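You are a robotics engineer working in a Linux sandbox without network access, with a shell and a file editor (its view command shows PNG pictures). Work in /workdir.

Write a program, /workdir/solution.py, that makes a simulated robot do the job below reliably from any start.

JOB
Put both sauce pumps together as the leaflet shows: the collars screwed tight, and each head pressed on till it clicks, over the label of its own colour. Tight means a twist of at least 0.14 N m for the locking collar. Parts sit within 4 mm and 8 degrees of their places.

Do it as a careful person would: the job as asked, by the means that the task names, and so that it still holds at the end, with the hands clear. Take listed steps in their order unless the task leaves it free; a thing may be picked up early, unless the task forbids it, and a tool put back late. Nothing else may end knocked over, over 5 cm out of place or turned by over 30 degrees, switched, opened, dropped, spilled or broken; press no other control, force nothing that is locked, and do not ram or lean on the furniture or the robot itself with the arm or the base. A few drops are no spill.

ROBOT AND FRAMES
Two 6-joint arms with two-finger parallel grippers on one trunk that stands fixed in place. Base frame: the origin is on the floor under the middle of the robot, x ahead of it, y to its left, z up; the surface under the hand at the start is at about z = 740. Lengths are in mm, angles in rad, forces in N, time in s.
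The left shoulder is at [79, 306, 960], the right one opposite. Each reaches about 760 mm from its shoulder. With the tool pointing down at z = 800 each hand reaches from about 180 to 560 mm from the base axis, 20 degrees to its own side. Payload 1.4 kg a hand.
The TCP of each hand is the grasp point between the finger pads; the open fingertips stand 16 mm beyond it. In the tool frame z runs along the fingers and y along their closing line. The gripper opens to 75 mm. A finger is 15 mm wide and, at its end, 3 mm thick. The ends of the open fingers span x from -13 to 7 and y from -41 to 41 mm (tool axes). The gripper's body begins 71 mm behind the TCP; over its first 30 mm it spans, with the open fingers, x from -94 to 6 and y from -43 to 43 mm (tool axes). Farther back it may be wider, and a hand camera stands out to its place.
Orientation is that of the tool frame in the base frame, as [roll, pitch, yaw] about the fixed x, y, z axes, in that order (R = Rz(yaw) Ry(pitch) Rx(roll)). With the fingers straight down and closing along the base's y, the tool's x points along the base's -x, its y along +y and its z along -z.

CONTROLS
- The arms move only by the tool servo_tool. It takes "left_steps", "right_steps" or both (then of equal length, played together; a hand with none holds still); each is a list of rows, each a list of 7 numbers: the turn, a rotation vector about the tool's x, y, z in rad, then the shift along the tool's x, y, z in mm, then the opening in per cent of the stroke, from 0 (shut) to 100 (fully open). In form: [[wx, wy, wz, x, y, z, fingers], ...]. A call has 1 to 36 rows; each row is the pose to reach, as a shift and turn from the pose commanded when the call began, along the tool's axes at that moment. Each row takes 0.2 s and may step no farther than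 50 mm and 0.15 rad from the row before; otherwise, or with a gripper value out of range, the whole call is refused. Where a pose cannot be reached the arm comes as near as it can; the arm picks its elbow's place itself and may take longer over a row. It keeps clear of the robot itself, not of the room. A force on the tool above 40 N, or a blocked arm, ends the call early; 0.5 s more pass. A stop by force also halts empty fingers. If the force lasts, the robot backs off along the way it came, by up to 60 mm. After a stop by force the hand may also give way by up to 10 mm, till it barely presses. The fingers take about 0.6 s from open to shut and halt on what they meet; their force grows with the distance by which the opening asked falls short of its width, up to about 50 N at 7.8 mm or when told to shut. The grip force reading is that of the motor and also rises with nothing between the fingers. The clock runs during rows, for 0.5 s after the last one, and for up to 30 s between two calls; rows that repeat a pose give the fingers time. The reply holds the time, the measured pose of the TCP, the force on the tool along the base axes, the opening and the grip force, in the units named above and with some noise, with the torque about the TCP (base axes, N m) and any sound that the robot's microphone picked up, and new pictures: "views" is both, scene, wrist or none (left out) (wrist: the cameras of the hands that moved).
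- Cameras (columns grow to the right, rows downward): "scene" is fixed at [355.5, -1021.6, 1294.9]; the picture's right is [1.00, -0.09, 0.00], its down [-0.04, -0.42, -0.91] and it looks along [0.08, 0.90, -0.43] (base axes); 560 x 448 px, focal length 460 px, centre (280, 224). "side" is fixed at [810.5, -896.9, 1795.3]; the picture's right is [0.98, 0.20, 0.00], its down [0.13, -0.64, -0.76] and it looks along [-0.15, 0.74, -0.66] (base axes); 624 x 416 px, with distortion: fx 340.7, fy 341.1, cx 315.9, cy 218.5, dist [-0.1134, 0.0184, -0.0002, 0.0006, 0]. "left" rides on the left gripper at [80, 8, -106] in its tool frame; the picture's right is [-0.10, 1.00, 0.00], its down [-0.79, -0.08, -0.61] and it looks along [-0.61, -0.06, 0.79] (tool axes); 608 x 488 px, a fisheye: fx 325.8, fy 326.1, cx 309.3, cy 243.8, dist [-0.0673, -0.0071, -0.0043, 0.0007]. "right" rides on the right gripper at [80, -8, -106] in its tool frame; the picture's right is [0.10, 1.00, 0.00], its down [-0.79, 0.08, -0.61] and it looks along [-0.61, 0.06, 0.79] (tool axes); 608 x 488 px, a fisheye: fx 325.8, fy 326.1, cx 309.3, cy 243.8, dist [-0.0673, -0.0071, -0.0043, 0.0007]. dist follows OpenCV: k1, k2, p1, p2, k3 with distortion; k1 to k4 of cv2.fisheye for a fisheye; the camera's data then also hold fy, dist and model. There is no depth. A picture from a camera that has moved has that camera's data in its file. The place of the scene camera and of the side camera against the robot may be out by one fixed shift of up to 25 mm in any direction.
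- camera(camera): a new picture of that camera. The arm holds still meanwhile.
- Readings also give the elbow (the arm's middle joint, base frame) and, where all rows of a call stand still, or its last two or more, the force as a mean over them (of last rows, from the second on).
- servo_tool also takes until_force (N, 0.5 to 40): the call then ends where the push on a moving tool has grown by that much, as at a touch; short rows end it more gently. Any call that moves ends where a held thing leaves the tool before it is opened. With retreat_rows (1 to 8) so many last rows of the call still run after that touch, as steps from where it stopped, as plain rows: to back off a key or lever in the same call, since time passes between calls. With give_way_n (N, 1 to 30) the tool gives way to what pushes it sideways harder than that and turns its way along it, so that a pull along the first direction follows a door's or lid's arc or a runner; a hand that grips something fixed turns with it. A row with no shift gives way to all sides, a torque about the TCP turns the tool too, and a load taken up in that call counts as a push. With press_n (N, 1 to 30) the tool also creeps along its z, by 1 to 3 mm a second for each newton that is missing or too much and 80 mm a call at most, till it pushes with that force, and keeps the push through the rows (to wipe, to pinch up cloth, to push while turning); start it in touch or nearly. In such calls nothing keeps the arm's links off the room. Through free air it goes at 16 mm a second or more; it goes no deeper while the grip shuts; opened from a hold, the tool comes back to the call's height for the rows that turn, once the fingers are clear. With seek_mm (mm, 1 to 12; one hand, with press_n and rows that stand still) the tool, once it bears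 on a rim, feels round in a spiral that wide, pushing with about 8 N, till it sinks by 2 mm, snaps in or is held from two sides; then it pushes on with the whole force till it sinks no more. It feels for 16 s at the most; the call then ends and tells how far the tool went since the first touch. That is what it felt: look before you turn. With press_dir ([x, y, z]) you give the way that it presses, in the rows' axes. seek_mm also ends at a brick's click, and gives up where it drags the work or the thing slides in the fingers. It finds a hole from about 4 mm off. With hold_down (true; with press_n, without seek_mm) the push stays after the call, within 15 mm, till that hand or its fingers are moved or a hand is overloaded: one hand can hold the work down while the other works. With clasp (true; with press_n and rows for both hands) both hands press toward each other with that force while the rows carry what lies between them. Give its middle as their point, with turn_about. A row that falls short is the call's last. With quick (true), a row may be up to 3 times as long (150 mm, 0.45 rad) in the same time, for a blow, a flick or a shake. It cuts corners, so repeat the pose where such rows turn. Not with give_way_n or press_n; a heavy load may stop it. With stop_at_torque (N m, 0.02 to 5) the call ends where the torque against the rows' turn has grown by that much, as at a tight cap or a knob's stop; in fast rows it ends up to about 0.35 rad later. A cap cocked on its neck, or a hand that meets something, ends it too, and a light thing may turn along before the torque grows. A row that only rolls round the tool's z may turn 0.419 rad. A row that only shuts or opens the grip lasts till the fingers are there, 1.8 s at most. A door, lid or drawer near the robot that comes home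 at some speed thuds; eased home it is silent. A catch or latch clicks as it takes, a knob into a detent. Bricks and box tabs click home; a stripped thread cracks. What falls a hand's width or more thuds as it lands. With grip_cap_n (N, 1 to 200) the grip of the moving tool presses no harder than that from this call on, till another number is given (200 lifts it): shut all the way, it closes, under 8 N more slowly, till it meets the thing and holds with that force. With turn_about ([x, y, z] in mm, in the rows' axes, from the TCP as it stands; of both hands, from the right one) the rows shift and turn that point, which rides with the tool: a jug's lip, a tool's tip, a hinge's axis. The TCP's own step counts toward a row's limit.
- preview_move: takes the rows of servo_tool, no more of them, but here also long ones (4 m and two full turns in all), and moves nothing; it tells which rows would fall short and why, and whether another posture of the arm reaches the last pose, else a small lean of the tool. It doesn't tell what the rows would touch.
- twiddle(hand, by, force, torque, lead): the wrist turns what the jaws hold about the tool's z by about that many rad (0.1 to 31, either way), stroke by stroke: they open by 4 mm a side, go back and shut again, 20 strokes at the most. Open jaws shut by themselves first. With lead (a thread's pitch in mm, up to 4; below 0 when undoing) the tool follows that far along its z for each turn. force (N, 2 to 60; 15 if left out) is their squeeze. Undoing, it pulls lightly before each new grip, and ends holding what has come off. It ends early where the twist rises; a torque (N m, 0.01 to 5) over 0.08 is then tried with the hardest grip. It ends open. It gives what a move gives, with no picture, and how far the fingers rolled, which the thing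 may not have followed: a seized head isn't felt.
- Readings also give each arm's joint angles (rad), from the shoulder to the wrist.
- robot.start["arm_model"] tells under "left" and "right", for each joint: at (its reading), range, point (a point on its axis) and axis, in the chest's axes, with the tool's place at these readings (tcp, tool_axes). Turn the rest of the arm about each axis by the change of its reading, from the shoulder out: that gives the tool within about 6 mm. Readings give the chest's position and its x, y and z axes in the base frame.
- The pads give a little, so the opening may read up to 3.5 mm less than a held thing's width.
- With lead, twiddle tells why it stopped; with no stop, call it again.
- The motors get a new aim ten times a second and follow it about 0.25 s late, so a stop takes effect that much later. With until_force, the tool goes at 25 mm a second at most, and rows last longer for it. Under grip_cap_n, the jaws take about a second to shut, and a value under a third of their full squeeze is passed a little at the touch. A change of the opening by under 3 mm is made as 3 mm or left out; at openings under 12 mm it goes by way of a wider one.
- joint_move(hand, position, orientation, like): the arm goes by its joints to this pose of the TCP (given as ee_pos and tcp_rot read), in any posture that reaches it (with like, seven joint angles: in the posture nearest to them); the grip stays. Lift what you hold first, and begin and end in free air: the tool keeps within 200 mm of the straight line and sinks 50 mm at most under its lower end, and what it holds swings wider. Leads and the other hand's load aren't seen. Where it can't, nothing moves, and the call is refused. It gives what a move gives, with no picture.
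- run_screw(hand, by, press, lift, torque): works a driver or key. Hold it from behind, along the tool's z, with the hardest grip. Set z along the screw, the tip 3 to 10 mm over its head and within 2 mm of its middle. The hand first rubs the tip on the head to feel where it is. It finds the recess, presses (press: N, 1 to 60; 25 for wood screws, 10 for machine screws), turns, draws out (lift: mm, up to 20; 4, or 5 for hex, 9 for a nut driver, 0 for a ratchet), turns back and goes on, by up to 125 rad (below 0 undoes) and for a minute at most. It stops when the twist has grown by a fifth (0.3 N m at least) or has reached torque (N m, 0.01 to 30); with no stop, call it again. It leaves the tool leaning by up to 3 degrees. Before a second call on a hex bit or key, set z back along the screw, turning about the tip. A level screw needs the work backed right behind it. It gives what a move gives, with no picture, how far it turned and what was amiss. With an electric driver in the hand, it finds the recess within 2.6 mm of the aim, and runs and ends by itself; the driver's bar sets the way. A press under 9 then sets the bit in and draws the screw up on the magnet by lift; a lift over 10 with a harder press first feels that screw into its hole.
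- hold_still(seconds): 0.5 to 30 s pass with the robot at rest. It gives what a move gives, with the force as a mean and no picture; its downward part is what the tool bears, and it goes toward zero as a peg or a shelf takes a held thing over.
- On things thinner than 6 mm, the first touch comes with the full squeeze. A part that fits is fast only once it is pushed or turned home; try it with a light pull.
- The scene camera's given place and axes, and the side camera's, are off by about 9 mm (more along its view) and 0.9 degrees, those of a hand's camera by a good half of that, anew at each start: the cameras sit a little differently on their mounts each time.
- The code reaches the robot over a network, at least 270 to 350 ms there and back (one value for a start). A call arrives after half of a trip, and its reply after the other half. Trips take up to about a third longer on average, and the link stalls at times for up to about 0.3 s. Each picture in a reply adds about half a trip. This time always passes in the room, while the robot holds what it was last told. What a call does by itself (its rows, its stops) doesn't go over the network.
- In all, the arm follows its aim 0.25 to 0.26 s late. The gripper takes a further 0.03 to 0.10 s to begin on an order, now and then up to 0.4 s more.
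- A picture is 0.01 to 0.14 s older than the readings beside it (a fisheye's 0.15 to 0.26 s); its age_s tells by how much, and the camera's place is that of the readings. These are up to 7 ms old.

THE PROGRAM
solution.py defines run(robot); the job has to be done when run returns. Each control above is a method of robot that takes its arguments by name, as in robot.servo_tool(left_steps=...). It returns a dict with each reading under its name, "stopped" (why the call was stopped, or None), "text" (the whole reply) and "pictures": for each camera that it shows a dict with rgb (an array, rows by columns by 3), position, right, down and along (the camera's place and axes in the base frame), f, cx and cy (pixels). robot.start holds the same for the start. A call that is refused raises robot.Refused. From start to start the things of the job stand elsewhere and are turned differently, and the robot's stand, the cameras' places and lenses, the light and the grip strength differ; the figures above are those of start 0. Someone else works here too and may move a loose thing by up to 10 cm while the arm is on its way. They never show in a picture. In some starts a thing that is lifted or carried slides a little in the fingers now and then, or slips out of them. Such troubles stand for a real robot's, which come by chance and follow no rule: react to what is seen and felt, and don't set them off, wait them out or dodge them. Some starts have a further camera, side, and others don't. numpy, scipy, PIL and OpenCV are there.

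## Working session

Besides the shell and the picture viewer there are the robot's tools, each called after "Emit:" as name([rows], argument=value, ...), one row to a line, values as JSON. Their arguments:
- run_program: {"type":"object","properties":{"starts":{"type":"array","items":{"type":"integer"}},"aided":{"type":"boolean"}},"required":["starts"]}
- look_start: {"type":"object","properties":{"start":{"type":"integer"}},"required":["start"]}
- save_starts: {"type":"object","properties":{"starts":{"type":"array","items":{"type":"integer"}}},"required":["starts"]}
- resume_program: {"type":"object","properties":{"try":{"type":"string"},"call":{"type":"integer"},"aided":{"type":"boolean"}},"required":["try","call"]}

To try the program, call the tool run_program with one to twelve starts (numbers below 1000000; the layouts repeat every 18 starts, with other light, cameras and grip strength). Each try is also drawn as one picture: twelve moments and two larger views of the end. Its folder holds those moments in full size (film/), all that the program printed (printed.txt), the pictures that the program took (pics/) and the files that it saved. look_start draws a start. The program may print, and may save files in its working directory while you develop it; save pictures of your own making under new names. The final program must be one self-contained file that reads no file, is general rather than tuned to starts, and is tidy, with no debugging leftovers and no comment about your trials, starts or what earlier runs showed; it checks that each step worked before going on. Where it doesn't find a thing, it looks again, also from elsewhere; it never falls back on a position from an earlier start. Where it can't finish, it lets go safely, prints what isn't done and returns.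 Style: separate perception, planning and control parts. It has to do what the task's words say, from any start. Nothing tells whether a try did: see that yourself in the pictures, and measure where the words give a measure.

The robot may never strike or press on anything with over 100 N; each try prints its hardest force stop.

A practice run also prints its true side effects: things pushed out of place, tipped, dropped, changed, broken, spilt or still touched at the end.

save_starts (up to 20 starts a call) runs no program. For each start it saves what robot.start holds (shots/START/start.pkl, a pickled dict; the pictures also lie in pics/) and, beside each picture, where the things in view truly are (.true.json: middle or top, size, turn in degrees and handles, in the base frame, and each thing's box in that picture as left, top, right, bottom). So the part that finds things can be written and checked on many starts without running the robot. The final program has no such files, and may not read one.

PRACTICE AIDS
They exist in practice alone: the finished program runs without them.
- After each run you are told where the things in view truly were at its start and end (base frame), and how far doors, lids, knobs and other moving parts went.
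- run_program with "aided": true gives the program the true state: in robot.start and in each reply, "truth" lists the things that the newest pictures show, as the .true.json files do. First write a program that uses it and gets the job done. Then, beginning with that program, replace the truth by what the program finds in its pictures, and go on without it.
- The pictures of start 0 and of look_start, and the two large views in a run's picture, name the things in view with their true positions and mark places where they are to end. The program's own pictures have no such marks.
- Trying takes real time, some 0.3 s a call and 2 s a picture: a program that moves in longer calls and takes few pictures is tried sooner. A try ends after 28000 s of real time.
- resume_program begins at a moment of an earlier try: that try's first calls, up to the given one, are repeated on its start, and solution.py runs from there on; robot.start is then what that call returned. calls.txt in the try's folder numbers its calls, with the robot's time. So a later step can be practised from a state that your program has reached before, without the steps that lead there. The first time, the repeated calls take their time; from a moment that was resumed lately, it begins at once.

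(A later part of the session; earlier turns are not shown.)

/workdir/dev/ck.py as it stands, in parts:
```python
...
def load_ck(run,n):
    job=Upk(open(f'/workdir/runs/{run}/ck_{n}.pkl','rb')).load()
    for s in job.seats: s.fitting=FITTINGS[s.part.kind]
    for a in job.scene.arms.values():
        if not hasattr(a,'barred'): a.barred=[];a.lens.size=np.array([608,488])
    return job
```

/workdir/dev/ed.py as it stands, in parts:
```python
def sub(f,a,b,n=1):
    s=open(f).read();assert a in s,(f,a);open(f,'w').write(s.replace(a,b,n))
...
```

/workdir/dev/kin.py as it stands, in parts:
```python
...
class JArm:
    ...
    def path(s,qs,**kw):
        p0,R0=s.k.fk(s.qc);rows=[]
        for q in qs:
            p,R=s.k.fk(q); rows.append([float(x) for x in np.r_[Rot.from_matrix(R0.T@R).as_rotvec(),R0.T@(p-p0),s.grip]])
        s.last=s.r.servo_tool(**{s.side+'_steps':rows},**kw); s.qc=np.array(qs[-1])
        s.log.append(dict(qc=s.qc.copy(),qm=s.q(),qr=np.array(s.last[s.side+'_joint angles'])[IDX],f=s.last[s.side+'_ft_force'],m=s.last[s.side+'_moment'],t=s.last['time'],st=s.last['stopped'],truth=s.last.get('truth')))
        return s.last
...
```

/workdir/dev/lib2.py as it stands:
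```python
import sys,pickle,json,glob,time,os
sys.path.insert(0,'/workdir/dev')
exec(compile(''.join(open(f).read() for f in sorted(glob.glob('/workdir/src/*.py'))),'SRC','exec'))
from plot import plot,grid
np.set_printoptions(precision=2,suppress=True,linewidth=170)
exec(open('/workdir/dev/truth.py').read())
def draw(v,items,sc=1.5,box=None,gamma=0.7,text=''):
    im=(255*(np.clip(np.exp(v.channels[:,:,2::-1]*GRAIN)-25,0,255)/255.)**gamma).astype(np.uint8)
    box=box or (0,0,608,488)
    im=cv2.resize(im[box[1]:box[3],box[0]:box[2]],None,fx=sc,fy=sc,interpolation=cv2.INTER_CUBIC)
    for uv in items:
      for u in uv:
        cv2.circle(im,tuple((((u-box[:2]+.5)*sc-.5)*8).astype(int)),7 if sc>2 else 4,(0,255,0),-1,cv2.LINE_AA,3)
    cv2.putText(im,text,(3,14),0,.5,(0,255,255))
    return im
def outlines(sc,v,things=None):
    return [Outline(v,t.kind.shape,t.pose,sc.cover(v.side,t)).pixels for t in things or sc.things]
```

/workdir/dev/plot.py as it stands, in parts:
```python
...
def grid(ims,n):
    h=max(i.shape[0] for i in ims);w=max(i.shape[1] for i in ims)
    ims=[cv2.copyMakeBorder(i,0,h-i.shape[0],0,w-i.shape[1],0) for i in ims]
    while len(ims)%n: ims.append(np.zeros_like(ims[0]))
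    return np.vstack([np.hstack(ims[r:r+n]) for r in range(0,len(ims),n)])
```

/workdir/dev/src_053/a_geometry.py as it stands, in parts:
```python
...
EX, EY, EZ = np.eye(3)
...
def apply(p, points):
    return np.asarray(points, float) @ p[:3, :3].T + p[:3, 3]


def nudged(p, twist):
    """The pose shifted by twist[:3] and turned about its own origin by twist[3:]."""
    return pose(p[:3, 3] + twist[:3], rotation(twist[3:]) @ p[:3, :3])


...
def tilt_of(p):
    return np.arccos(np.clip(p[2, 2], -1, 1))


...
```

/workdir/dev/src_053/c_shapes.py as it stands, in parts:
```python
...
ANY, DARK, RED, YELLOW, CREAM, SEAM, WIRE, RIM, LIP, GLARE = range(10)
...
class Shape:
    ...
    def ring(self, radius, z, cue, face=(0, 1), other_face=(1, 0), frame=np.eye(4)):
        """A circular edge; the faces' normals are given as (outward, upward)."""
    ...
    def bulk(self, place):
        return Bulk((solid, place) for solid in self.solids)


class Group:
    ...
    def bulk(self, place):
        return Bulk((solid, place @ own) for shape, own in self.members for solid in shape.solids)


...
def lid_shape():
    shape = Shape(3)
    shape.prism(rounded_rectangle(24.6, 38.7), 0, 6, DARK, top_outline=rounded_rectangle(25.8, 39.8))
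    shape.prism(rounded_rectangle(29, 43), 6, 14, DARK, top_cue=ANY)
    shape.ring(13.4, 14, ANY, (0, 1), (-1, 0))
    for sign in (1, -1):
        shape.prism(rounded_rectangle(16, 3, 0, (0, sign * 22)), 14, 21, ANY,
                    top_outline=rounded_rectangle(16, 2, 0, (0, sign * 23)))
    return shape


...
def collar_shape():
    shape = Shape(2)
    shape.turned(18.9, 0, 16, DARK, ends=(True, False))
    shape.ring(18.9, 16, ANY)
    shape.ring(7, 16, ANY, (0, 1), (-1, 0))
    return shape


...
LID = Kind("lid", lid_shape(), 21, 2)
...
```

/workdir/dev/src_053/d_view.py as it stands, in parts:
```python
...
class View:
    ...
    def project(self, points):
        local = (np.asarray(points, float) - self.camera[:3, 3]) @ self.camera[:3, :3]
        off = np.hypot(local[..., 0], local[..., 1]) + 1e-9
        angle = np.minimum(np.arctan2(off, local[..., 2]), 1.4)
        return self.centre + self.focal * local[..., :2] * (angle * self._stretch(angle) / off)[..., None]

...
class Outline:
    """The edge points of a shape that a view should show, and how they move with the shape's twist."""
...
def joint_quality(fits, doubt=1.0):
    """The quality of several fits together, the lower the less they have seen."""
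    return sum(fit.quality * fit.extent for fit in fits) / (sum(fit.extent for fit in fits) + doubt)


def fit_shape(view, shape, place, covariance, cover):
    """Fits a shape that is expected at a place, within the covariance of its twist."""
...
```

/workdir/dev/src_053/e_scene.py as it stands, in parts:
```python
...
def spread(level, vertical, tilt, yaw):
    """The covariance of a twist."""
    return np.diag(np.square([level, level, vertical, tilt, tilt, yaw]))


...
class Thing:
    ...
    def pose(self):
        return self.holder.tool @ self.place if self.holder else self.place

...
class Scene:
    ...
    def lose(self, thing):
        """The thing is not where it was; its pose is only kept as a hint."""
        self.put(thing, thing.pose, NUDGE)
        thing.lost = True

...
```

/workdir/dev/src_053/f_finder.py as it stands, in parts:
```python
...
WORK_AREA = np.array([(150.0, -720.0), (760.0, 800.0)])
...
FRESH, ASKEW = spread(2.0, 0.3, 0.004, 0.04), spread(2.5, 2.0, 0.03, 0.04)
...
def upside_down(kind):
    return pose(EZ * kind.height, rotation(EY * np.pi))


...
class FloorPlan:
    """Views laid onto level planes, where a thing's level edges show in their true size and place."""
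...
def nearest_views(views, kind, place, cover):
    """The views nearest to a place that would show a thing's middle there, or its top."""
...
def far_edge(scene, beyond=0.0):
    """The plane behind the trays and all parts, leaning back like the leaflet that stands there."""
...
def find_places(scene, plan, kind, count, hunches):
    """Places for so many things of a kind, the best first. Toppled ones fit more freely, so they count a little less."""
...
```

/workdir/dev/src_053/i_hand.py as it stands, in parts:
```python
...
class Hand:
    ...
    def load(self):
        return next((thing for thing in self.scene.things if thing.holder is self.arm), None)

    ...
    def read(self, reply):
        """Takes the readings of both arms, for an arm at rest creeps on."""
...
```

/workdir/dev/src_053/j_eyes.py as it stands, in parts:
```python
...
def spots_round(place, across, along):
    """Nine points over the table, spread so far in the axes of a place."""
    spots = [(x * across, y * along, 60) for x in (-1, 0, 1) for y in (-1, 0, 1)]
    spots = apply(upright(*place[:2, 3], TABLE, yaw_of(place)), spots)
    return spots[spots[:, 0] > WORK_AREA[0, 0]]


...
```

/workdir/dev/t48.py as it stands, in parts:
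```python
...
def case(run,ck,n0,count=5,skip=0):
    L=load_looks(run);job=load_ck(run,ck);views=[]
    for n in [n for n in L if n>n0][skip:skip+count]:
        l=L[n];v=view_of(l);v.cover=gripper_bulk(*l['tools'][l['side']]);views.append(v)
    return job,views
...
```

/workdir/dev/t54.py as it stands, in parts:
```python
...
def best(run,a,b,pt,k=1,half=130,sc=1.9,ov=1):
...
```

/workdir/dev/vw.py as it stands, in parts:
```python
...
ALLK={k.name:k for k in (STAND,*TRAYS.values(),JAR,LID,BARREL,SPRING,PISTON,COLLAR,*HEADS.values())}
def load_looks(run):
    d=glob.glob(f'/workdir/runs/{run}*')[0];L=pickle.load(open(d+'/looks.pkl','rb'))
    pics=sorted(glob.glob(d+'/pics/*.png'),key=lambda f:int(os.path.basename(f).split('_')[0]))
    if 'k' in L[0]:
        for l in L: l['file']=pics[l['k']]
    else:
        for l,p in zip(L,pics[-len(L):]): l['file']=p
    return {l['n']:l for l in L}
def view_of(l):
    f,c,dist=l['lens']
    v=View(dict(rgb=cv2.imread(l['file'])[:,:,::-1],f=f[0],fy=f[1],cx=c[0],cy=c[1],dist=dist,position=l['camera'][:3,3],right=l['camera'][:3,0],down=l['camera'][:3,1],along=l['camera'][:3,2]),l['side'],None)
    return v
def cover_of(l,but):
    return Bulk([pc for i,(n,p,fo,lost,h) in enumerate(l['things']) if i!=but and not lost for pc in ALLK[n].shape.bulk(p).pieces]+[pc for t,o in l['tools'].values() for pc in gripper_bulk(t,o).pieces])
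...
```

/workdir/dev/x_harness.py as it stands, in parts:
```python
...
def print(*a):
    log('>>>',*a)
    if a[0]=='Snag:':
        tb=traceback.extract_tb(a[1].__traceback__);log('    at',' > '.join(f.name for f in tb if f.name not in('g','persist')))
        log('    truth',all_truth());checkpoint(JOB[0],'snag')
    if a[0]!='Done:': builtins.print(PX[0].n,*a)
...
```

View /workdir/v/a.jpg

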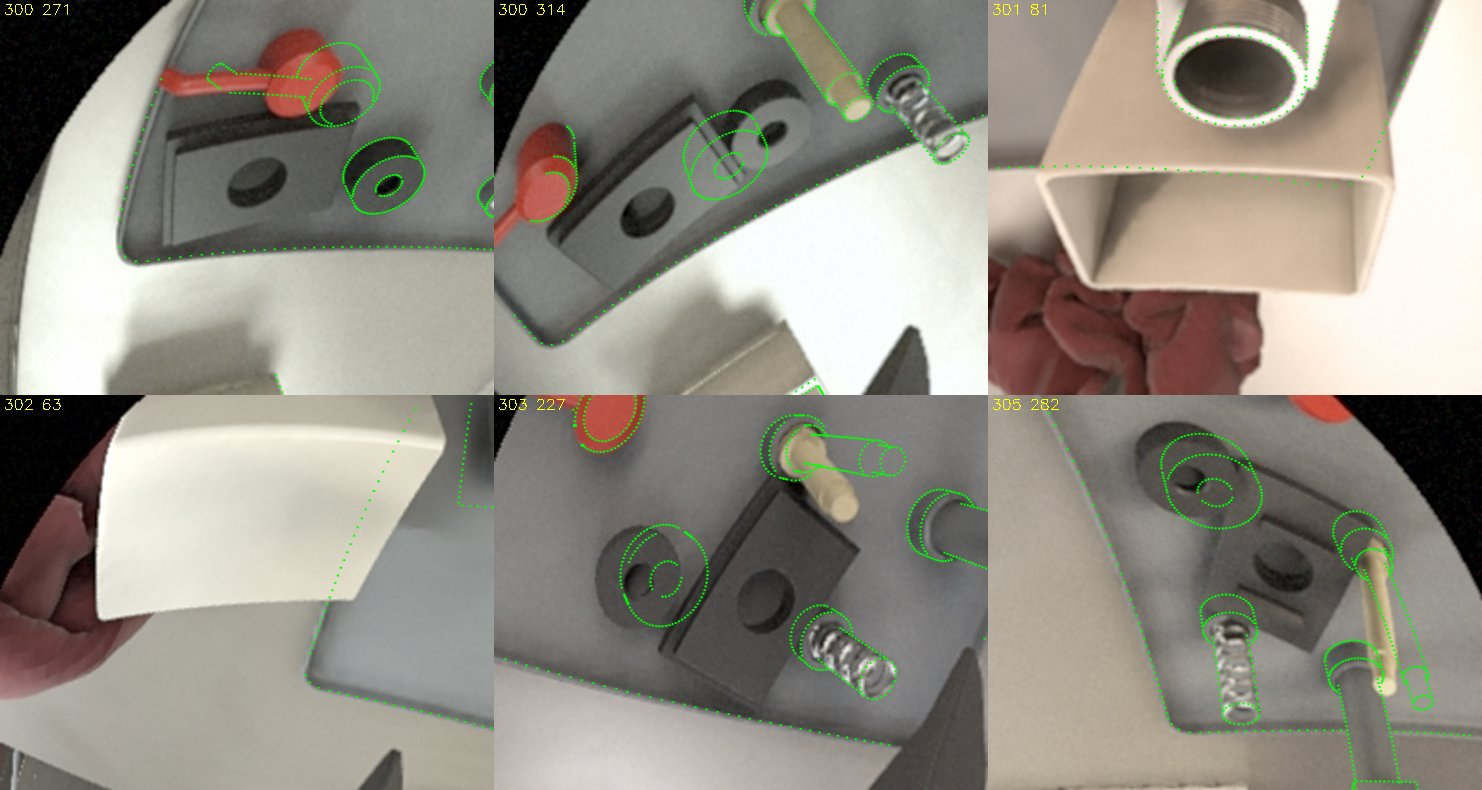

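```bash
cd /workdir && export OMP_NUM_THREADS=1 OPENBLAS_NUM_THREADS=1; cat > dev/t55.py <<'E'
exec(open('/workdir/dev/t48.py').read().split("for run,ck,n0")[0])
CASES=(('053_start300',258,5),('053_start300',306,5),('053_start303',211,4),('053_start305',273,5),('053_start302',54,5),('053_start306',792,5))
def d(kind,p,q): return '%s t%.0f q%.2f'%(apply(p,EZ*kind.height/2).round(),np.degrees(tilt_of(p)),q)
if __name__=='__main__':
  for run,ck,cnt in CASES:
    job,views=case(run,ck,ck,cnt);sc=job.scene
    part=next(t for t in sc.things if t.lost);kind=part.kind
    pts=spots_round(part.pose,90,90)
    area=np.clip([pts[:, :2].min(0) - 200, pts[:, :2].max(0) + 200], *WORK_AREA)
    plan=FloorPlan(views,area,limit=far_edge(sc,25))
    print('==',run,ck,kind.name)
    print('  as is',' | '.join(d(kind,p,q) for p,q in find_places(sc,plan,kind,1,())[:3]))
    out=[]
    for t in sc.things:
        if t in job.eyes.parts and not(t.lost or t.fitted):
            cover=sc.bulk([t]);vs=nearest_views(views,t.kind,t.pose,cover)
            fits=[fit_shape(v,t.kind.shape,t.pose,spread(1.5,1.5,.005,.02),v.cover+cover) for v in vs]
            if fits and sum(f.extent for f in fits)>20:
                q=joint_quality(fits,0.001);out.append('%s %.2f/%d'%(t.kind.name,q,sum(f.extent for f in fits)))
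                if q<0.42: sc.lose(t)
    print('  neighbours',out)
    print('  after',' | '.join(d(kind,p,q) for p,q in find_places(sc,plan,kind,1,())[:3]),flush=True)
E
python dev/t55.py; sed -n 188,230p src/d_view.py
```

```text
== 053_start300 258 lid
  as is [301. 420. 754.] t0 q0.45
  neighbours ['red head 0.17/103', 'barrel 0.72/247', 'barrel 0.77/26', 'collar 0.87/102', 'piston 0.82/81', 'spring 0.83/80']
  after [301. 420. 754.] t0 q0.46
== 053_start300 306 lid
  as is [319. 418. 754.] t0 q0.28
  neighbours ['red head 0.84/163', 'barrel 0.72/152', 'collar 0.20/133', 'piston 0.83/134', 'spring 0.84/84']
  after [333. 426. 754.] t0 q0.52
== 053_start303 211 lid
  as is [445. 292. 752.] t180 q0.52
  neighbours ['yellow head 0.70/52', 'red head 0.91/49', 'lid 0.73/41', 'barrel 0.75/30', 'barrel 0.72/155', 'collar 0.58/74', 'collar 0.91/45', 'piston 0.23/79', 'piston 0.81/20', 'spring 0.90/42', 'spring 0.88/59']
  after [442. 291. 754.] t179 q0.48
== 053_start305 273 lid
  as is 
  neighbours ['red head 0.89/48', 'barrel 0.77/49', 'barrel 0.68/291', 'collar 0.21/79', 'piston 0.79/23', 'piston 0.20/88', 'spring 0.89/82']
  after [438. 347. 760.] t14 q0.55
== 053_start302 54 jar
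  as is [ 262. -167.  800.] t4 q0.24 | [ 519. -385.  796.] t0 q0.15 | [ 522. -193.  806.] t84 q0.13
  neighbours ['yellow head 0.81/91', 'red head 0.82/24', 'jar 0.71/23', 'lid 0.80/23', 'barrel 0.19/267', 'barrel 0.61/20', 'collar 0.93/67', 'collar 0.89/26', 'piston 0.82/75', 'spring 0.27/50']
  after [ 262. -167.  800.] t4 q0.24 | [ 468. -227.  788.] t90 q0.16 | [ 516. -385.  796.] t0 q0.14
== 053_start306 792 collar
  as is 
  neighbours ['red head 0.90/59', 'collar 0.84/84']
  after 


# The twist that fits best, what the picture tells of it (as information matrix and vector),
# the share of the expected edges that were found, and how much edge was expected.
Fit = namedtuple("Fit", "twist information evidence quality extent")
NO_FIT = Fit(np.zeros(6), np.zeros((6, 6)), np.zeros(6), 0.0, 0.0)
PIXEL_NOISE = 0.6
EDGE_BIAS = 0.3


def joint_quality(fits, doubt=1.0):
    """The quality of several fits together, the lower the less they have seen."""
    return sum(fit.quality * fit.extent for fit in fits) / (sum(fit.extent for fit in fits) + doubt)


def fit_shape(view, shape, place, covariance, cover):
    """Fits a shape that is expected at a place, within the covariance of its twist."""
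    outline = Outline(view, shape, place, cover)
    twist = np.zeros(6)
    for least in (1.3, 8.0):
        if outline.weights.sum() > 6 and outline.doubt(covariance) > least:
            twist = twist + outline.search(covariance / (1 if least < 2 else 16))
            outline = Outline(view, shape, nudged(place, twist), cover)
    if outline.weights.sum() <= 6:
        return NO_FIT
    prior = block_diag(np.linalg.inv(covariance + np.diag([1e-4] * 3 + [1e-8] * 3)), EDGE_BIAS ** -2)
    for reach in (3.0, 2.2, 1.8):
        offsets, clearness = view.nearest_edges(outline.pixels, outline.normals, outline.cues, reach)
        rates = np.c_[outline.normal_rates, np.where(outline.cues == WIRE, 3, 1)]
        misses = offsets
        offsets = offsets + rates[:, :6] @ twist
        for _ in range(3):
            weights = outline.weights * clearness / (1 + (misses / (0.33 * reach * rates[:, 6] ** 0.5)) ** 2)
            weighted = rates.T * weights / PIXEL_NOISE ** 2
            information, evidence = weighted @ rates, weighted @ offsets
            solution = np.linalg.solve(information + prior, evidence)
            misses = offsets - rates @ solution
        twist = solution[:6]
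        outline.move_to(nudged(place, twist))
    of_bias = information[:6, 6] / (information[6, 6] + prior[6, 6])
    found = outline.weights @ (clearness * (np.abs(misses) < rates[:, 6] ** 0.5)) / outline.weights.sum()
    return Fit(twist, information[:6, :6] - np.outer(of_bias, information[6, :6]), evidence[:6] - of_bias * evidence[6],
               found, outline.weights.sum())
```

```bash
cd /workdir && export OMP_NUM_THREADS=1 OPENBLAS_NUM_THREADS=1; for a in "306 605 640" "307 492 530" "308 577 660" "306 792 955" "307 656 690" "308 801 840" "307 873 956"; do set -- $a; echo "== $a"; dev/lg.sh 053_start$1 $2 $3 | grep "finds\|confirm\|TAKE\|\*collar" | head -7 | cut -c1-130; dev/lg.sh 053_start$1 $(( $2 + 1 )) 2000 1000 | grep -m1 "truth" | grep -o "\(col\|hea\) \[[^]]*\] y[-0-9]* t[0-9]*" | tr '\n' ';'; echo; done; sed -n 1,118p src/c_shapes.py
```

```text
== 306 605 640
 622 finds find_ collar 5 views [303 145 748]/t0:0.77 [402 297 752]/t0:0.27 [175 183 748]/t0:0.25
 623 TAKE collar left at [303. 145. 740.] tilt 0 pitch 10 cost 1.1 h 3
 625 look l *collar:0.83/43
 627 look l *collar:0.80/71
 629 look l *collar:0.76/81
 635 look l *collar:0.76/60
 639 look r *piston:0.84/28 *collar:0.94/22
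col [309 -8 897] y-112 t180;hea [384 -502 754] y60 t0;col [373 -245 752] y0 t0;hea [294 310 758] y-98 t0;
== 307 492 530
 509 finds find_ collar 5 views [453 391 752]/t0:0.65 [580 402 752]/t0:0.42 [486 407 752]/t0:0.19
 510 TAKE collar left at [453. 391. 744.] tilt 0 pitch 10 cost 0.9 h 3
 512 look l *collar:0.71/45
 514 look l *collar:0.67/70
 516 look l *collar:0.61/81
 519 look l *collar:0.67/62
 523 look r *piston:0.83/28 *collar:0.86/24
col [378 114 897] y142 t180;hea [423 -419 754] y137 t0;col [424 -195 752] y-3 t0;hea [367 392 758] y-93 t0;
== 308 577 660
 592 finds toppl collar 5 views [514 -80 748]/t0:0.49 [466 -208 758]/t6:0.26 [521 -133 752]/t13:0.20
 592 finds find_ collar 5 views [513 -80 748]/t0:0.53 [485 71 893]/t3:0.24 [486 71 893]/t3:0.23
 595 confirm collar [513. -80. 748.] 0.53 False
 603 finds toppl collar 9 views [513 -78 754]/t17:0.58 [466 -209 757]/t6:0.27 [522 -141 753]/t16:0.21
 603 finds find_ collar 9 views [513 -78 754]/t17:0.53 [558 -215 752]/t0:0.25 [463 -211 752]/t0:0.24
 607 confirm collar [513. -78. 754.] 0.53 True
 609 TAKE collar right at [514. -81. 747.] tilt 17 pitch 30 cost 1.7 h 3
col [427 336 752] y3 t0;hea [359 -214 758] y32 t0;col [493 67 897] y3 t180;hea [348 382 758] y-87 t0;
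== 306 792 955
 809 finds toppl collar 5 views 
 809 finds find_ collar 5 views [402 -53 888]/t2:0.23 [405 -50 898]/t2:0.23 [404 -51 912]/t2:0.15
 820 finds toppl collar 9 views [605 -253 767]/t63:0.25 [455 -246 752]/t0:0.20 [492 -303 763]/t90:0.00
 820 finds find_ collar 9 views [405 -52 884]/t5:0.24 [455 -246 752]/t0:0.22 [605 -253 767]/t63:0.20
 843 finds toppl collar 19 views [191 500 759]/t85:0.30 [416 671 757]/t88:0.27 [495 -322 750]/t6:0.26
 843 finds find_ collar 19 views [506 288 752]/t0:0.37 [399 -328 752]/t0:0.27 [413 302 752]/t0:0.26
 846 confirm collar [506. 288. 752.] 0.37 False
col [309 -8 897] y-111 t180;hea [384 -502 754] y60 t0;col [630 -265 748] y110 t0;hea [294 310 758] y-98 t0;
== 307 656 690
 671 finds find_ collar 4 views [443 -196 752]/t0:0.85 [555 -272 752]/t0:0.31 [231 -201 748]/t0:0.26
 672 TAKE collar right at [443. -196. 744.] tilt 0 pitch 40 cost 3.0 h 3
 674 look r *collar:0.90/52
 676 look r *collar:0.84/72
 678 look r *collar:0.86/74
 682 look r *collar:0.89/58
 686 look l *piston:0.74/28 *collar:0.92/22
col [381 114 897] y134 t180;hea [423 -419 754] y137 t0;col [476 71 885] y-28 t0;hea [368 392 783] y-93 t0;
== 308 801 840
 817 finds find_ collar 5 views [419 335 752]/t0:0.88 [542 413 752]/t0:0.27 [450 410 752]/t0:0.26
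 818 TAKE collar left at [419. 335. 744.] tilt 0 pitch -20 cost 1.9 h 3
 820 look l *collar:0.92/34
 822 look l *collar:0.90/56
 824 look l *collar:0.61/69
 828 look l *collar:0.94/55
 832 look r *piston:0.85/25 *collar:0.99/19
col [569 135 885] y32 t0;hea [359 -214 758] y32 t0;col [495 68 897] y2 t180;hea [351 383 782] y-85 t0;
== 307 873 956
 889 finds toppl red head 5 views [515 352 762]/t5:0.27
 889 finds find_ red head 5 views [515 352 758]/t0:0.27 [580 405 758]/t0:0.12
 899 finds toppl red head 9 views [515 351 762]/t6:0.29
 899 finds find_ red head 9 views [514 351 758]/t0:0.28 [580 405 758]/t0:0.18
 926 finds toppl red head 19 views [515 351 762]/t5:0.29 [480 -507 762]/t5:0.29
 926 finds find_ red head 19 views [479 -510 754]/t0:0.31 [514 352 758]/t0:0.28 [530 -510 754]/t0:0.22
 953 finds toppl red head 29 views [515 351 762]/t5:0.30 [528 -507 755]/t18:0.25
col [381 114 897] y134 t180;hea [423 -419 754] y137 t0;col [476 71 885] y-28 t0;hea [517 372 755] y-105 t91;


# ======================================================================
# Perception: what the things look like
# ======================================================================

# The contrast to expect at an edge. Where both of its faces show, the cues before SEAM count as ANY;
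# a RIM's top is lighter than its wall, and a LIP is lighter than all that shows beside it.
# Strong light bleaches what is CREAM, so GLARE counts for it too.
ANY, DARK, RED, YELLOW, CREAM, SEAM, WIRE, RIM, LIP, GLARE = range(10)


def rounded_rectangle(half_x, half_y, radius=0.0, middle=(0, 0)):
    """Corner points, anticlockwise."""
    corners = []
    for k, (sx, sy) in enumerate(((1, 1), (-1, 1), (-1, -1), (1, -1))):
        for a in (k + np.linspace(0, 1, 4 if radius > 6 else 2 if radius else 1)) * np.pi / 2:
            corners.append((sx * (half_x - radius) + radius * np.cos(a), sy * (half_y - radius) + radius * np.sin(a)))
    return np.array(corners) + middle


class Shape:
    """The edges that a thing shows and the solids with which it hides others; origin at its foot.

    An edge point is a row of: place, tangent, the normals of the two faces that meet there,
    the way out of the thing, the contrast to expect (cue), and the length that it stands for.
    """

    def __init__(self, spacing=2.5):
        self.spacing = spacing
        self.rows = []
        self.cones = []
        self.solids = []

    def edge(self, start, end, face, other_face, cue, out=None):
        start, end = np.asarray(start, float), np.asarray(end, float)
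        length = np.linalg.norm(end - start)
        count = max(1, round(length / self.spacing))
        out = unit(np.add(face, other_face)) if out is None else out
        for k in range(count):
            place = start + (end - start) * (k + 0.5) / count
            self.rows.append(np.r_[place, (end - start) / length, face, other_face, out, cue, length / count])

    def rim(self, outline, z, cue, face=EZ, hole=False, painted=False):
        """A level edge round an outline."""
        for a, b in zip(outline, np.roll(outline, -1, 0)):
            side = unit([b[1] - a[1], a[0] - b[0], 0]) * (-1 if hole else 1)
            self.edge((*a, z), (*b, z), face, 0 * side if painted else side, cue, side if painted else None)

    def prism(self, outline, bottom, top, cue, foot=True, top_outline=None, top_cue=None):
        top_outline = outline if top_outline is None else top_outline
        self.rim(top_outline, top, cue if top_cue is None else top_cue)
        if foot:
            self.rim(outline, bottom, cue, -EZ)
        sides = [unit([b[1] - a[1], a[0] - b[0], 0]) for a, b in zip(outline, np.roll(outline, -1, 0))]
        for k, (low, high) in enumerate(zip(outline, top_outline)):
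            self.edge((*low, bottom), (*high, top), sides[k - 1], sides[k], cue)
        self.solids.append(Solid([(*corner, bottom) for corner in outline] + [(*corner, top) for corner in top_outline]))

    def ring(self, radius, z, cue, face=(0, 1), other_face=(1, 0), frame=np.eye(4)):
        """A circular edge; the faces' normals are given as (outward, upward)."""
        count = max(16, round(2 * np.pi * radius / self.spacing * 1.3))
        for a in np.arange(count) * 2 * np.pi / count:
            radial = frame[:3, :3] @ (np.cos(a), np.sin(a), 0)
            first, second = (f[0] * radial + f[1] * frame[:3, 2] for f in (face, other_face))
            self.rows.append(np.r_[frame[:3, 3] + radius * radial + z * frame[:3, 2], np.cross(frame[:3, 2], radial),
                                   first, second, unit(first + second), cue, 2 * np.pi * radius / count])

    def rounded_corners(self, half_x, half_y, radius, bottom, top, cue):
        for k, (sx, sy) in enumerate(((1, 1), (-1, 1), (-1, -1), (1, -1))):
            frame = upright(sx * (half_x - radius), sy * (half_y - radius), 0, (k + 0.5) * np.pi / 2)
            self.cones.append((frame, radius, radius, bottom, top, (1, 0), cue, np.pi / 4))

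    def turned(self, radius, bottom, top, cue, top_radius=None, frame=np.eye(4), ends=(True, True)):
        """A cylinder or cone."""
        top_radius = top_radius or radius
        wall = unit([top - bottom, radius - top_radius])
        self.cones.append((frame, radius, top_radius, bottom, top, wall, cue, np.pi))
        self.solids.append(drum(radius, bottom, top, frame, top_radius))
        if ends[0]:
            self.ring(radius, bottom, cue, (0, -1), wall, frame)
        if ends[1]:
            self.ring(top_radius, top, cue, (0, 1), wall, frame)

    def seen_from(self, eye):
        """Place, tangent, way out, cue and length of the edge points that face the eye."""
        if isinstance(self.rows, list):
            self.rows = np.array(self.rows).reshape(-1, 17)
        sight = unit(eye - self.rows[:, :3])
        first, second = (sight * self.rows[:, 6:9]).sum(1), (sight * self.rows[:, 9:12]).sum(1)
        rows = self.rows[:, [0, 1, 2, 3, 4, 5, 12, 13, 14, 15, 16]]
        crease = (first > 0) & (second > 0)
        rows[np.where(crease, rows[:, 9] < SEAM, rows[:, 9] == RIM), 9] = ANY
        rows[crease, 6:9] = unit(self.rows[crease, 9:12] - self.rows[crease, 6:9])
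        rows[crease, 10] *= 0.5
        parts = [rows[(np.maximum(first, second) > 0.03) & ~(crease & (np.minimum(first, second) < 0.2))]]
        for frame, radius, top_radius, bottom, top, wall, cue, arc in self.cones:
            x, y, z = apply(inverse(frame), eye)
            cosine = (radius - wall[1] / wall[0] * (z - bottom)) / (np.hypot(x, y) + 1e-9)
            if abs(cosine) > 0.95:
                continue
            count = max(1, round((top - bottom) / self.spacing))
            sides = wrap(np.arctan2(y, x) + np.arccos(cosine) * np.array([1, -1]))
            for a in sides[np.abs(sides) <= arc]:
                radial = np.array([np.cos(a), np.sin(a), 0])
                start, end = apply(frame, [radius * radial + bottom * EZ, top_radius * radial + top * EZ])
                places = start + np.outer((np.arange(count) + 0.5) / count, end - start)
                rest = np.r_[unit(end - start), frame[:3, :3] @ radial, cue, (top - bottom) / count]
                parts.append(np.c_[places, np.tile(rest, (count, 1))])
        return np.vstack(parts)

    def bulk(self, place):
        return Bulk((solid, place) for solid in self.solids)


class Group:
    """Shapes at their places, as one shape."""
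```

```bash
cd /workdir && export OMP_NUM_THREADS=1 OPENBLAS_NUM_THREADS=1; python - <<'E'
__name__='x'
exec(open('/workdir/dev/t54.py').read())
ims=best('053_start306',627,629,(303,145,748),1,60,4,1)+best('053_start307',514,516,(453,391,752),1,60,4,0)+best('053_start308',593,615,(513,-78,754),1,60,4,0)+best('053_start300',295,297,(300,420,754),1,120,2,1)+best('053_start307',874,900,(515,360,755),1,60,4,0)+best('053_start307',676,678,(443,-196,752),1,60,4,0)
cv2.imwrite('/workdir/v/a.jpg',grid(ims,3),[1,85])
E
```

```text
(no output)
```

View /workdir/v/a.jpg

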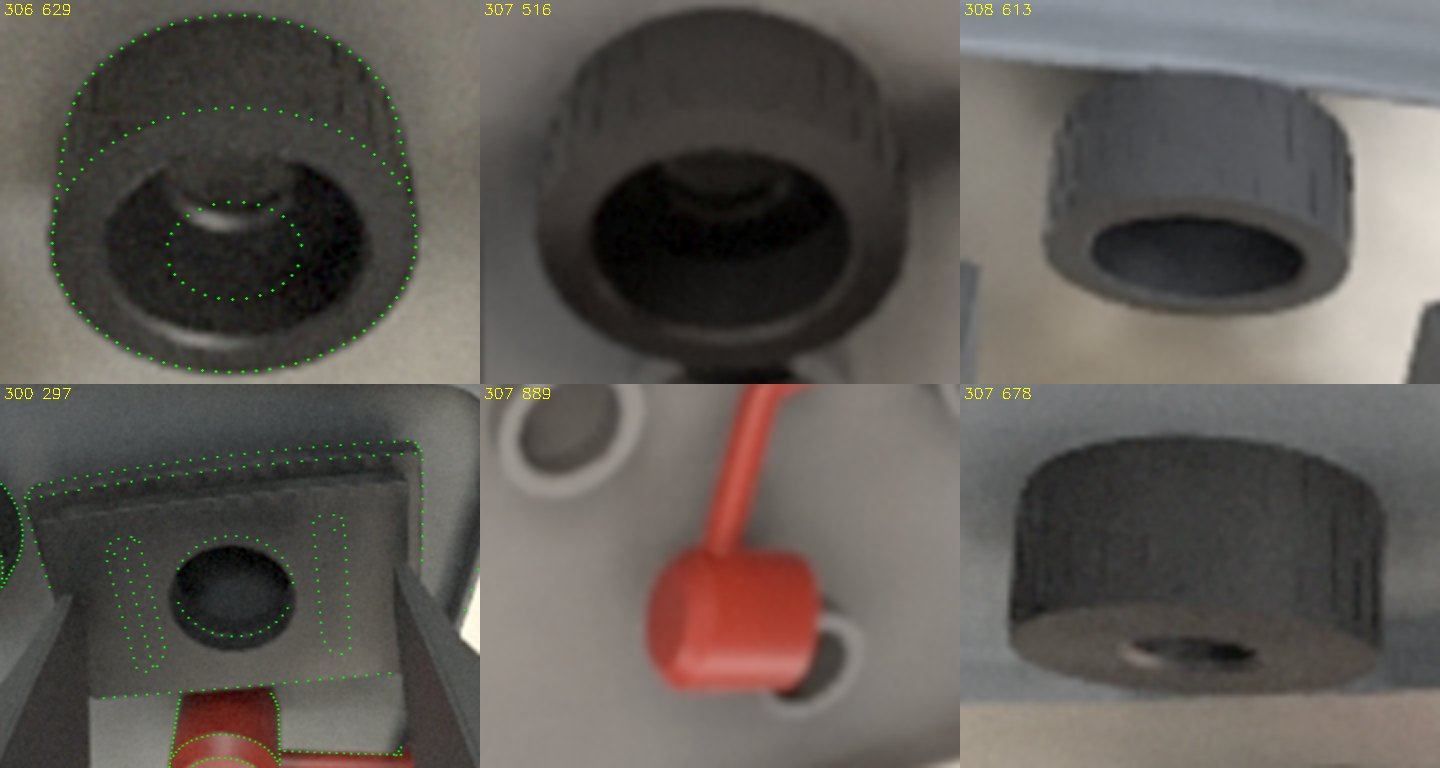

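```bash
cd /workdir && export OMP_NUM_THREADS=1 OPENBLAS_NUM_THREADS=1; sed -n 1,88p src/g_plan.py; cat > dev/t56.py <<'E'
exec(open('/workdir/dev/ck.py').read())
for run,n in (('053_start300',519),('053_start302',445),('053_start303',370),('053_start304',515),('053_start305',684)):
    job=load_ck(run,n);sc=job.scene
    print(run,[(t.kind.name,t.pose[:3,3].round()) for t in sc.things if t.lost],'far',far_edge(sc).round(2),'barred',[len(a.barred) for a in sc.arms.values()],[h.load and h.load.kind.name for h in job.hands.values()],len(job.steps), 'stand',job.eyes.stand.pose[:3,3].round())
E
python dev/t56.py; grep -A3 "FAILED" runs/053_start302/log.txt | cut -c1-200 | head; grep -B1 -A1 "no grip" runs/053_start302/log.txt | cut -c1-200 | head -4
```

```text
# ======================================================================
# Planning: routes and lookouts
# ======================================================================

ROBOT_BODY = Bulk((solid, np.eye(4)) for solid in (block((-200, -440, 835), (150, 440, 893), 30.0),
                                                   drum(75, 893, 1750, spacing=30.0)))
TRAVEL_MARGIN = 22.0
ARM_MARGIN, SELF_MARGIN = 28.0, 12.0
LEEWAY = 0.05
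# While a thing is lost, the hands stay above all that it may be.
HIGHEST_PART, HIGHEST_PUMP = 125.0, 215.0
HAND_EXTREMES = np.array([(0, 40, 16, 1), (0, -40, 16, 1), (80, 0, -106, 1), (-44, 0, -205, 1)])


class Snag(Exception):
    """A step did not go as planned."""


class OutOfReach(Snag):
    """An arm cannot get where it should."""


def outward(side):
    return 1 if side == "left" else -1


def tool_turn(azimuth, pitch, lean=0.0):
    """Fingers down, the camera behind them as seen along azimuth; pitch swings the fingers ahead."""
    return rotation(EZ * azimuth) @ rotation(-EY * pitch) @ rotation(EX * lean) @ FINGERS_DOWN


def posture(arm, radius, bearing, z, pitch=0.0, roll=0.0, lean=0.0):
    """The joints that put the tool at a radius and bearing from the arm's base; bearings grow outward."""
    bearing, roll, lean = (angle * outward(arm.side) for angle in (bearing, roll, lean))
    position = arm.kinematics.base * (1, 1, 0) + (radius * np.cos(bearing), radius * np.sin(bearing), z)
    return arm.kinematics.solve(pose(position, tool_turn(bearing, pitch, lean) @ rotation(-EZ * roll)))


def parked(arm):
    return posture(arm, 280, 0.35, 1010, 0.15)


def survey_postures(arm, sweep):
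    """Postures that show an arm's half of the table; each further sweep shows it from elsewhere."""
    return [posture(arm, *np.add(numbers, sweep * np.array([-12, 0.14, 12, 0.05, 0.2, 0]))) for numbers in (
        (265, 0.45, 975, -0.1, 0.0, 0.0), (375, 0.55, 1000, 0.15, -0.4, 0.1), (430, 0.05, 1000, 0.35, 0.3, 0.0),
        (270, -0.1, 975, -0.08, -0.3, 0.15), (330, -0.4, 1000, 0.1, 0.8, -0.2), (440, -0.55, 1000, 0.3, -0.3, 0.0),
        (400, -0.95, 1010, 0.3, 0.2, -0.1), (290, -0.9, 990, 0.0, -0.2, 0.1))]


class Space:
    """The room that one arm has to move in, with what it carries."""

    def __init__(self, scene, arm, ignored=(), with_other_arm=True, reserved=Bulk()):
        self.arm = arm
        self.floor = TABLE + max([-6] + [HIGHEST_PUMP if thing.kind is STAND else HIGHEST_PART
                                         for thing in scene.things if thing.lost])
        self.things = scene.bulk([*ignored, *(thing for thing in scene.things if thing.holder is arm)])
        self.other_arm = Bulk(piece for other in scene.arms.values() if other is not arm and with_other_arm
                              for piece in other.bulk().pieces) + reserved
        self.load = [(solid, thing.place) for thing in scene.things if thing.holder is arm
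                     for solid in thing.kind.shape.solids]
        self.far_edge = far_edge(scene)

    def clearance(self, joints, opening, enough=TRAVEL_MARGIN):
        """The least gap between the arm in that posture and all else, but no more than enough."""
        if any(np.abs(joints - barred)[1:].max() < 0.12 for barred in self.arm.barred):
            return -TRAVEL_MARGIN
        tool = self.arm.tool_at(joints)
        hand, links = self.arm.hand_bulk(tool, opening), self.arm.links_at(joints)
        body = Bulk(hand.pieces[2 * len(FINGER):] + links.pieces[1:])
        hand = hand + Bulk((solid, tool @ place) for solid, place in self.load)
        enough = min(enough, body.lowest() - TABLE - TRAY_FLOOR, hand.lowest() - self.floor)
        enough = min(enough, -(hand.corners() @ self.far_edge[:3]).max() - self.far_edge[3])
        enough = (hand + Bulk(links.pieces[1:])).gap(self.things, enough)
        enough = hand.gap(ROBOT_BODY + Bulk(links.pieces[:1]), enough + SELF_MARGIN) - SELF_MARGIN
        return (hand + links).gap(self.other_arm, enough + ARM_MARGIN) - ARM_MARGIN

    def raised(self, joints, rise):
        """The posture with the tool higher, and nearer the base if it has to be."""
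        tool = self.arm.tool_at(joints)
        inward = unit((self.arm.kinematics.base - tool[:3, 3]) * (1, 1, 0))
        options = self.arm.joints_for(np.array([shifted(tool, EZ * rise + inward * back) for back in range(0, 260, 20)]))
        usable = self.arm.kinematics.leeway(options) > min(LEEWAY, self.arm.kinematics.leeway(joints))
        return options[usable.argmax()] if usable.any() else joints

053_start300 [('lid', array([302., 420., 745.]))] far [   0.91    0.01   -0.41 -240.51] barred [0, 0] [None, None] 0 stand [353. 133. 740.]
053_start302 [('jar', array([ 452., -216.,  896.]))] far [   0.91   -0.01   -0.41 -256.75] barred [0, 0] [None, None] 0 stand [329.  33. 740.]
053_start303 [('piston', array([438., 356., 744.]))] far [   0.91   -0.04   -0.41 -258.43] barred [0, 0] [None, None] 0 stand [342.   7. 740.]
053_start304 [('jar', array([ 328., -417.,  889.]))] far [   0.91   -0.03   -0.41 -298.98] barred [0, 0] [None, None] 0 stand [391.  81. 740.]
053_start305 [('lid', array([438., 756., 740.]))] far [   0.91   -0.04   -0.41 -254.76] barred [0, 0] [None, None] 0 stand [362.  57. 740.]
 443 >>> FAILED fitting the yellow pump's jar
 445 CHECKPOINT fitting the red pump's jar rss 274 t 1967.8 wall 1844 cpu 369
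 445 >>> Snag: no grip takes the jar to its place
 445     at do > fetch > plan_leg
--
 445 >>> FAILED fitting the red pump's jar
 445 >>> Not done: the whole job
 445 CHECKPOINT end rss 274 t 1967.8 wall 1848 cpu 373
 445 CHECKPOINT fitting the red pump's jar rss 274 t 1967.8 wall 1844 cpu 369
 445 >>> Snag: no grip takes the jar to its place
 445     at do > fetch > plan_leg
--
```

```bash
cd /workdir && export OMP_NUM_THREADS=1 OPENBLAS_NUM_THREADS=1; python - <<'E'
exec(open('dev/ed.py').read())
f='src/c_shapes.py'
sub(f,'''    shape.ring(13.4, 14, ANY, (0, 1), (-1, 0))
''','''    shape.ring(13.4, 14, ANY, (0, 1), (-1, 0))
    shape.ring(13.4, 0, ANY, (0, -1), (-1, 0))
''')
sub(f,'''    shape.ring(7, 16, ANY, (0, 1), (-1, 0))
''','''    shape.ring(7, 16, ANY, (0, 1), (-1, 0))
    shape.ring(13.5, 0, ANY, (0, -1), (-1, 0))
''')
E
sed -n '/^class Outline/,/def move_to/p' src/d_view.py | head -40
cat > dev/t57.py <<'E'
exec(open('/workdir/dev/vw.py').read().split("if __name__")[0])
import collections
from multiprocessing import Pool
def one(run):
    out=[]
    for n,l in load_looks(run).items():
        if 'things' not in l: continue
        for i,(name,p,fo,lost,h) in enumerate(l['things']):
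            if fo and name in('lid','collar') and not h and not lost and p[2,3]<785 and abs(p[2,2])>0.9:
                k=ALLK[name];v=view_of(l);cover=cover_of(l,i)
                c=[t for t in l['truth'] if name in t['name'] and 'centre' in t]
                if not c: continue
                t=min(c,key=lambda t:np.linalg.norm(t['centre']-p[:3,3]))
                same=(t.get('tilt',0)<90)==(p[2,2]>0)
                a=fit_shape(v,k.shape,p,spread(1,1,.005,.01),cover);b=fit_shape(v,k.shape,p@upside_down(k),ASKEW,cover)
                out.append((run,n,name,same,t.get('tilt',0),a.quality,b.quality,b.extent))
    return out
runs=[os.path.basename(d) for d in sorted(glob.glob('/workdir/runs/048_start*')+glob.glob('/workdir/runs/053_start*')+glob.glob('/workdir/runs/046_start*')+glob.glob('/workdir/runs/045_start*')) if os.path.exists(d+'/looks.pkl')]
R=sum(Pool(4).map(one,runs),[])
for name in('lid','collar'):
    d=np.array([r[6]-r[5] for r in R if r[2]==name and r[3]]);print(name,'right way up:',len(d),'other minus own: max',np.sort(d)[-6:],'median',np.median(d).round(2))
    print('   worst',[(r[0][-6:],r[1],r[4],round(r[5],2),round(r[6],2),round(r[7])) for r in sorted((r for r in R if r[2]==name and r[3]),key=lambda r:r[5]-r[6])[:4]])
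    print('   wrong way:',[(r[0][-3:],r[1],float(round(r[5],2)),float(round(r[6],2)),round(r[7])) for r in R if r[2]==name and not r[3]])
E
python dev/t57.py 2>&1 | sed 's/np.float64//g'
```

```text
class Outline:
    """The edge points of a shape that a view should show, and how they move with the shape's twist."""

    def __init__(self, view, shape, place, cover):
        eye = view.camera[:3, 3]
        rows = shape.seen_from(apply(inverse(place), eye))
        points = apply(place, rows[:, :3])
        shown = np.flatnonzero(view.in_frame(view.project(points)))
        shown = shown[~shape.bulk(place).hides(eye, points[shown], -0.4)]
        shown = shown[~cover.hides(eye, points[shown], 1.2)]
        self.view, self.rows, self.cues = view, rows[shown], rows[shown, 9].astype(int)
        self.move_to(place)

    def move_to(self, place):
lid right way up: 179 other minus own: max [-0.13 -0.11 -0.08 -0.04 -0.03  0.  ] median -0.37
   worst [('tart32', 162, 0, (0.07), (0.07), 198), ('art305', 261, 0, (0.44), (0.41), 144), ('tart54', 131, 0, (0.14), (0.1), 213), ('tart32', 233, 180, (0.61), (0.53), 152)]
   wrong way: [('300', 278, 0.47, 0.41, 167), ('300', 293, 0.52, 0.43, 168), ('300', 295, 0.47, 0.53, 210), ('300', 297, 0.43, 0.52, 204)]
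collar right way up: 137 other minus own: max [-0.1  -0.1  -0.09 -0.07 -0.07 -0.02] median -0.2
   worst [('tart49', 452, 0, (0.04), (0.03), 85), ('art306', 598, 0, (0.72), (0.65), 92), ('tart54', 480, 0, (0.69), (0.62), 97), ('tart28', 529, 0, (0.74), (0.65), 85)]
   wrong way: [('306', 625, 0.83, 0.96, 50), ('306', 627, 0.81, 0.86, 81), ('306', 629, 0.78, 0.83, 92), ('307', 512, 0.71, 0.85, 52), ('307', 514, 0.67, 0.77, 82), ('307', 516, 0.63, 0.69, 93), ('308', 611, 0.64, 0.85, 46), ('308', 613, 0.6, 0.84, 72), ('308', 616, 0.6, 0.79, 80), ('308', 634, 0.85, 0.92, 79), ('308', 637, 0.77, 0.84, 58), ('308', 639, 0.78, 0.84, 78), ('308', 642, 0.67, 0.75, 79)]
```

```bash
cd /workdir && export OMP_NUM_THREADS=1 OPENBLAS_NUM_THREADS=1; cat > dev/t58.py <<'E'
exec(open('/workdir/dev/vw.py').read().split("if __name__")[0])
ims=[]
for run,n in (('053_start300',293),('053_start300',297),('046_start32',233)):
    l=load_looks(run)[n];v=view_of(l)
    i,(name,p,*_)=next((i,t) for i,t in enumerate(l['things']) if t[2] and t[0]=='lid');cover=cover_of(l,i)
    if p[2,2]>0: p=p@upside_down(LID)
    qs=[]
    for cov in (spread(4,1,.01,.04),spread(1.5,1,.01,.02),spread(.5,.5,.005,.005)):
        f=fit_shape(v,LID.shape,p,cov,cover);p=nudged(p,f.twist);qs.append(round(float(f.quality),2))
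    print(run,n,qs,p[:3,3])
    half=110;u=np.clip(v.project(p[:3,3]),(half,half*.8),(608-half,488-half*.8)).astype(int)
    box=(u[0]-half,u[1]-int(half*.8),u[0]+half,u[1]+int(half*.8))
    ims.append([draw(v,o,2.3,box,0.5) for o in ([],[Outline(v,LID.shape,p,cover).pixels])])
cv2.imwrite('/workdir/v/a.jpg',grid([m[0] for m in ims]+[m[1] for m in ims],3),[1,88])
E
python dev/t58.py
```

```text
053_start300 293 [0.44, 0.43, 0.43] [301.59 419.09 767.61]
053_start300 297 [0.51, 0.52, 0.52] [302.28 419.61 764.82]
046_start32 233 [0.61, 0.61, 0.61] [ 469.17 -388.61  768.31]
```

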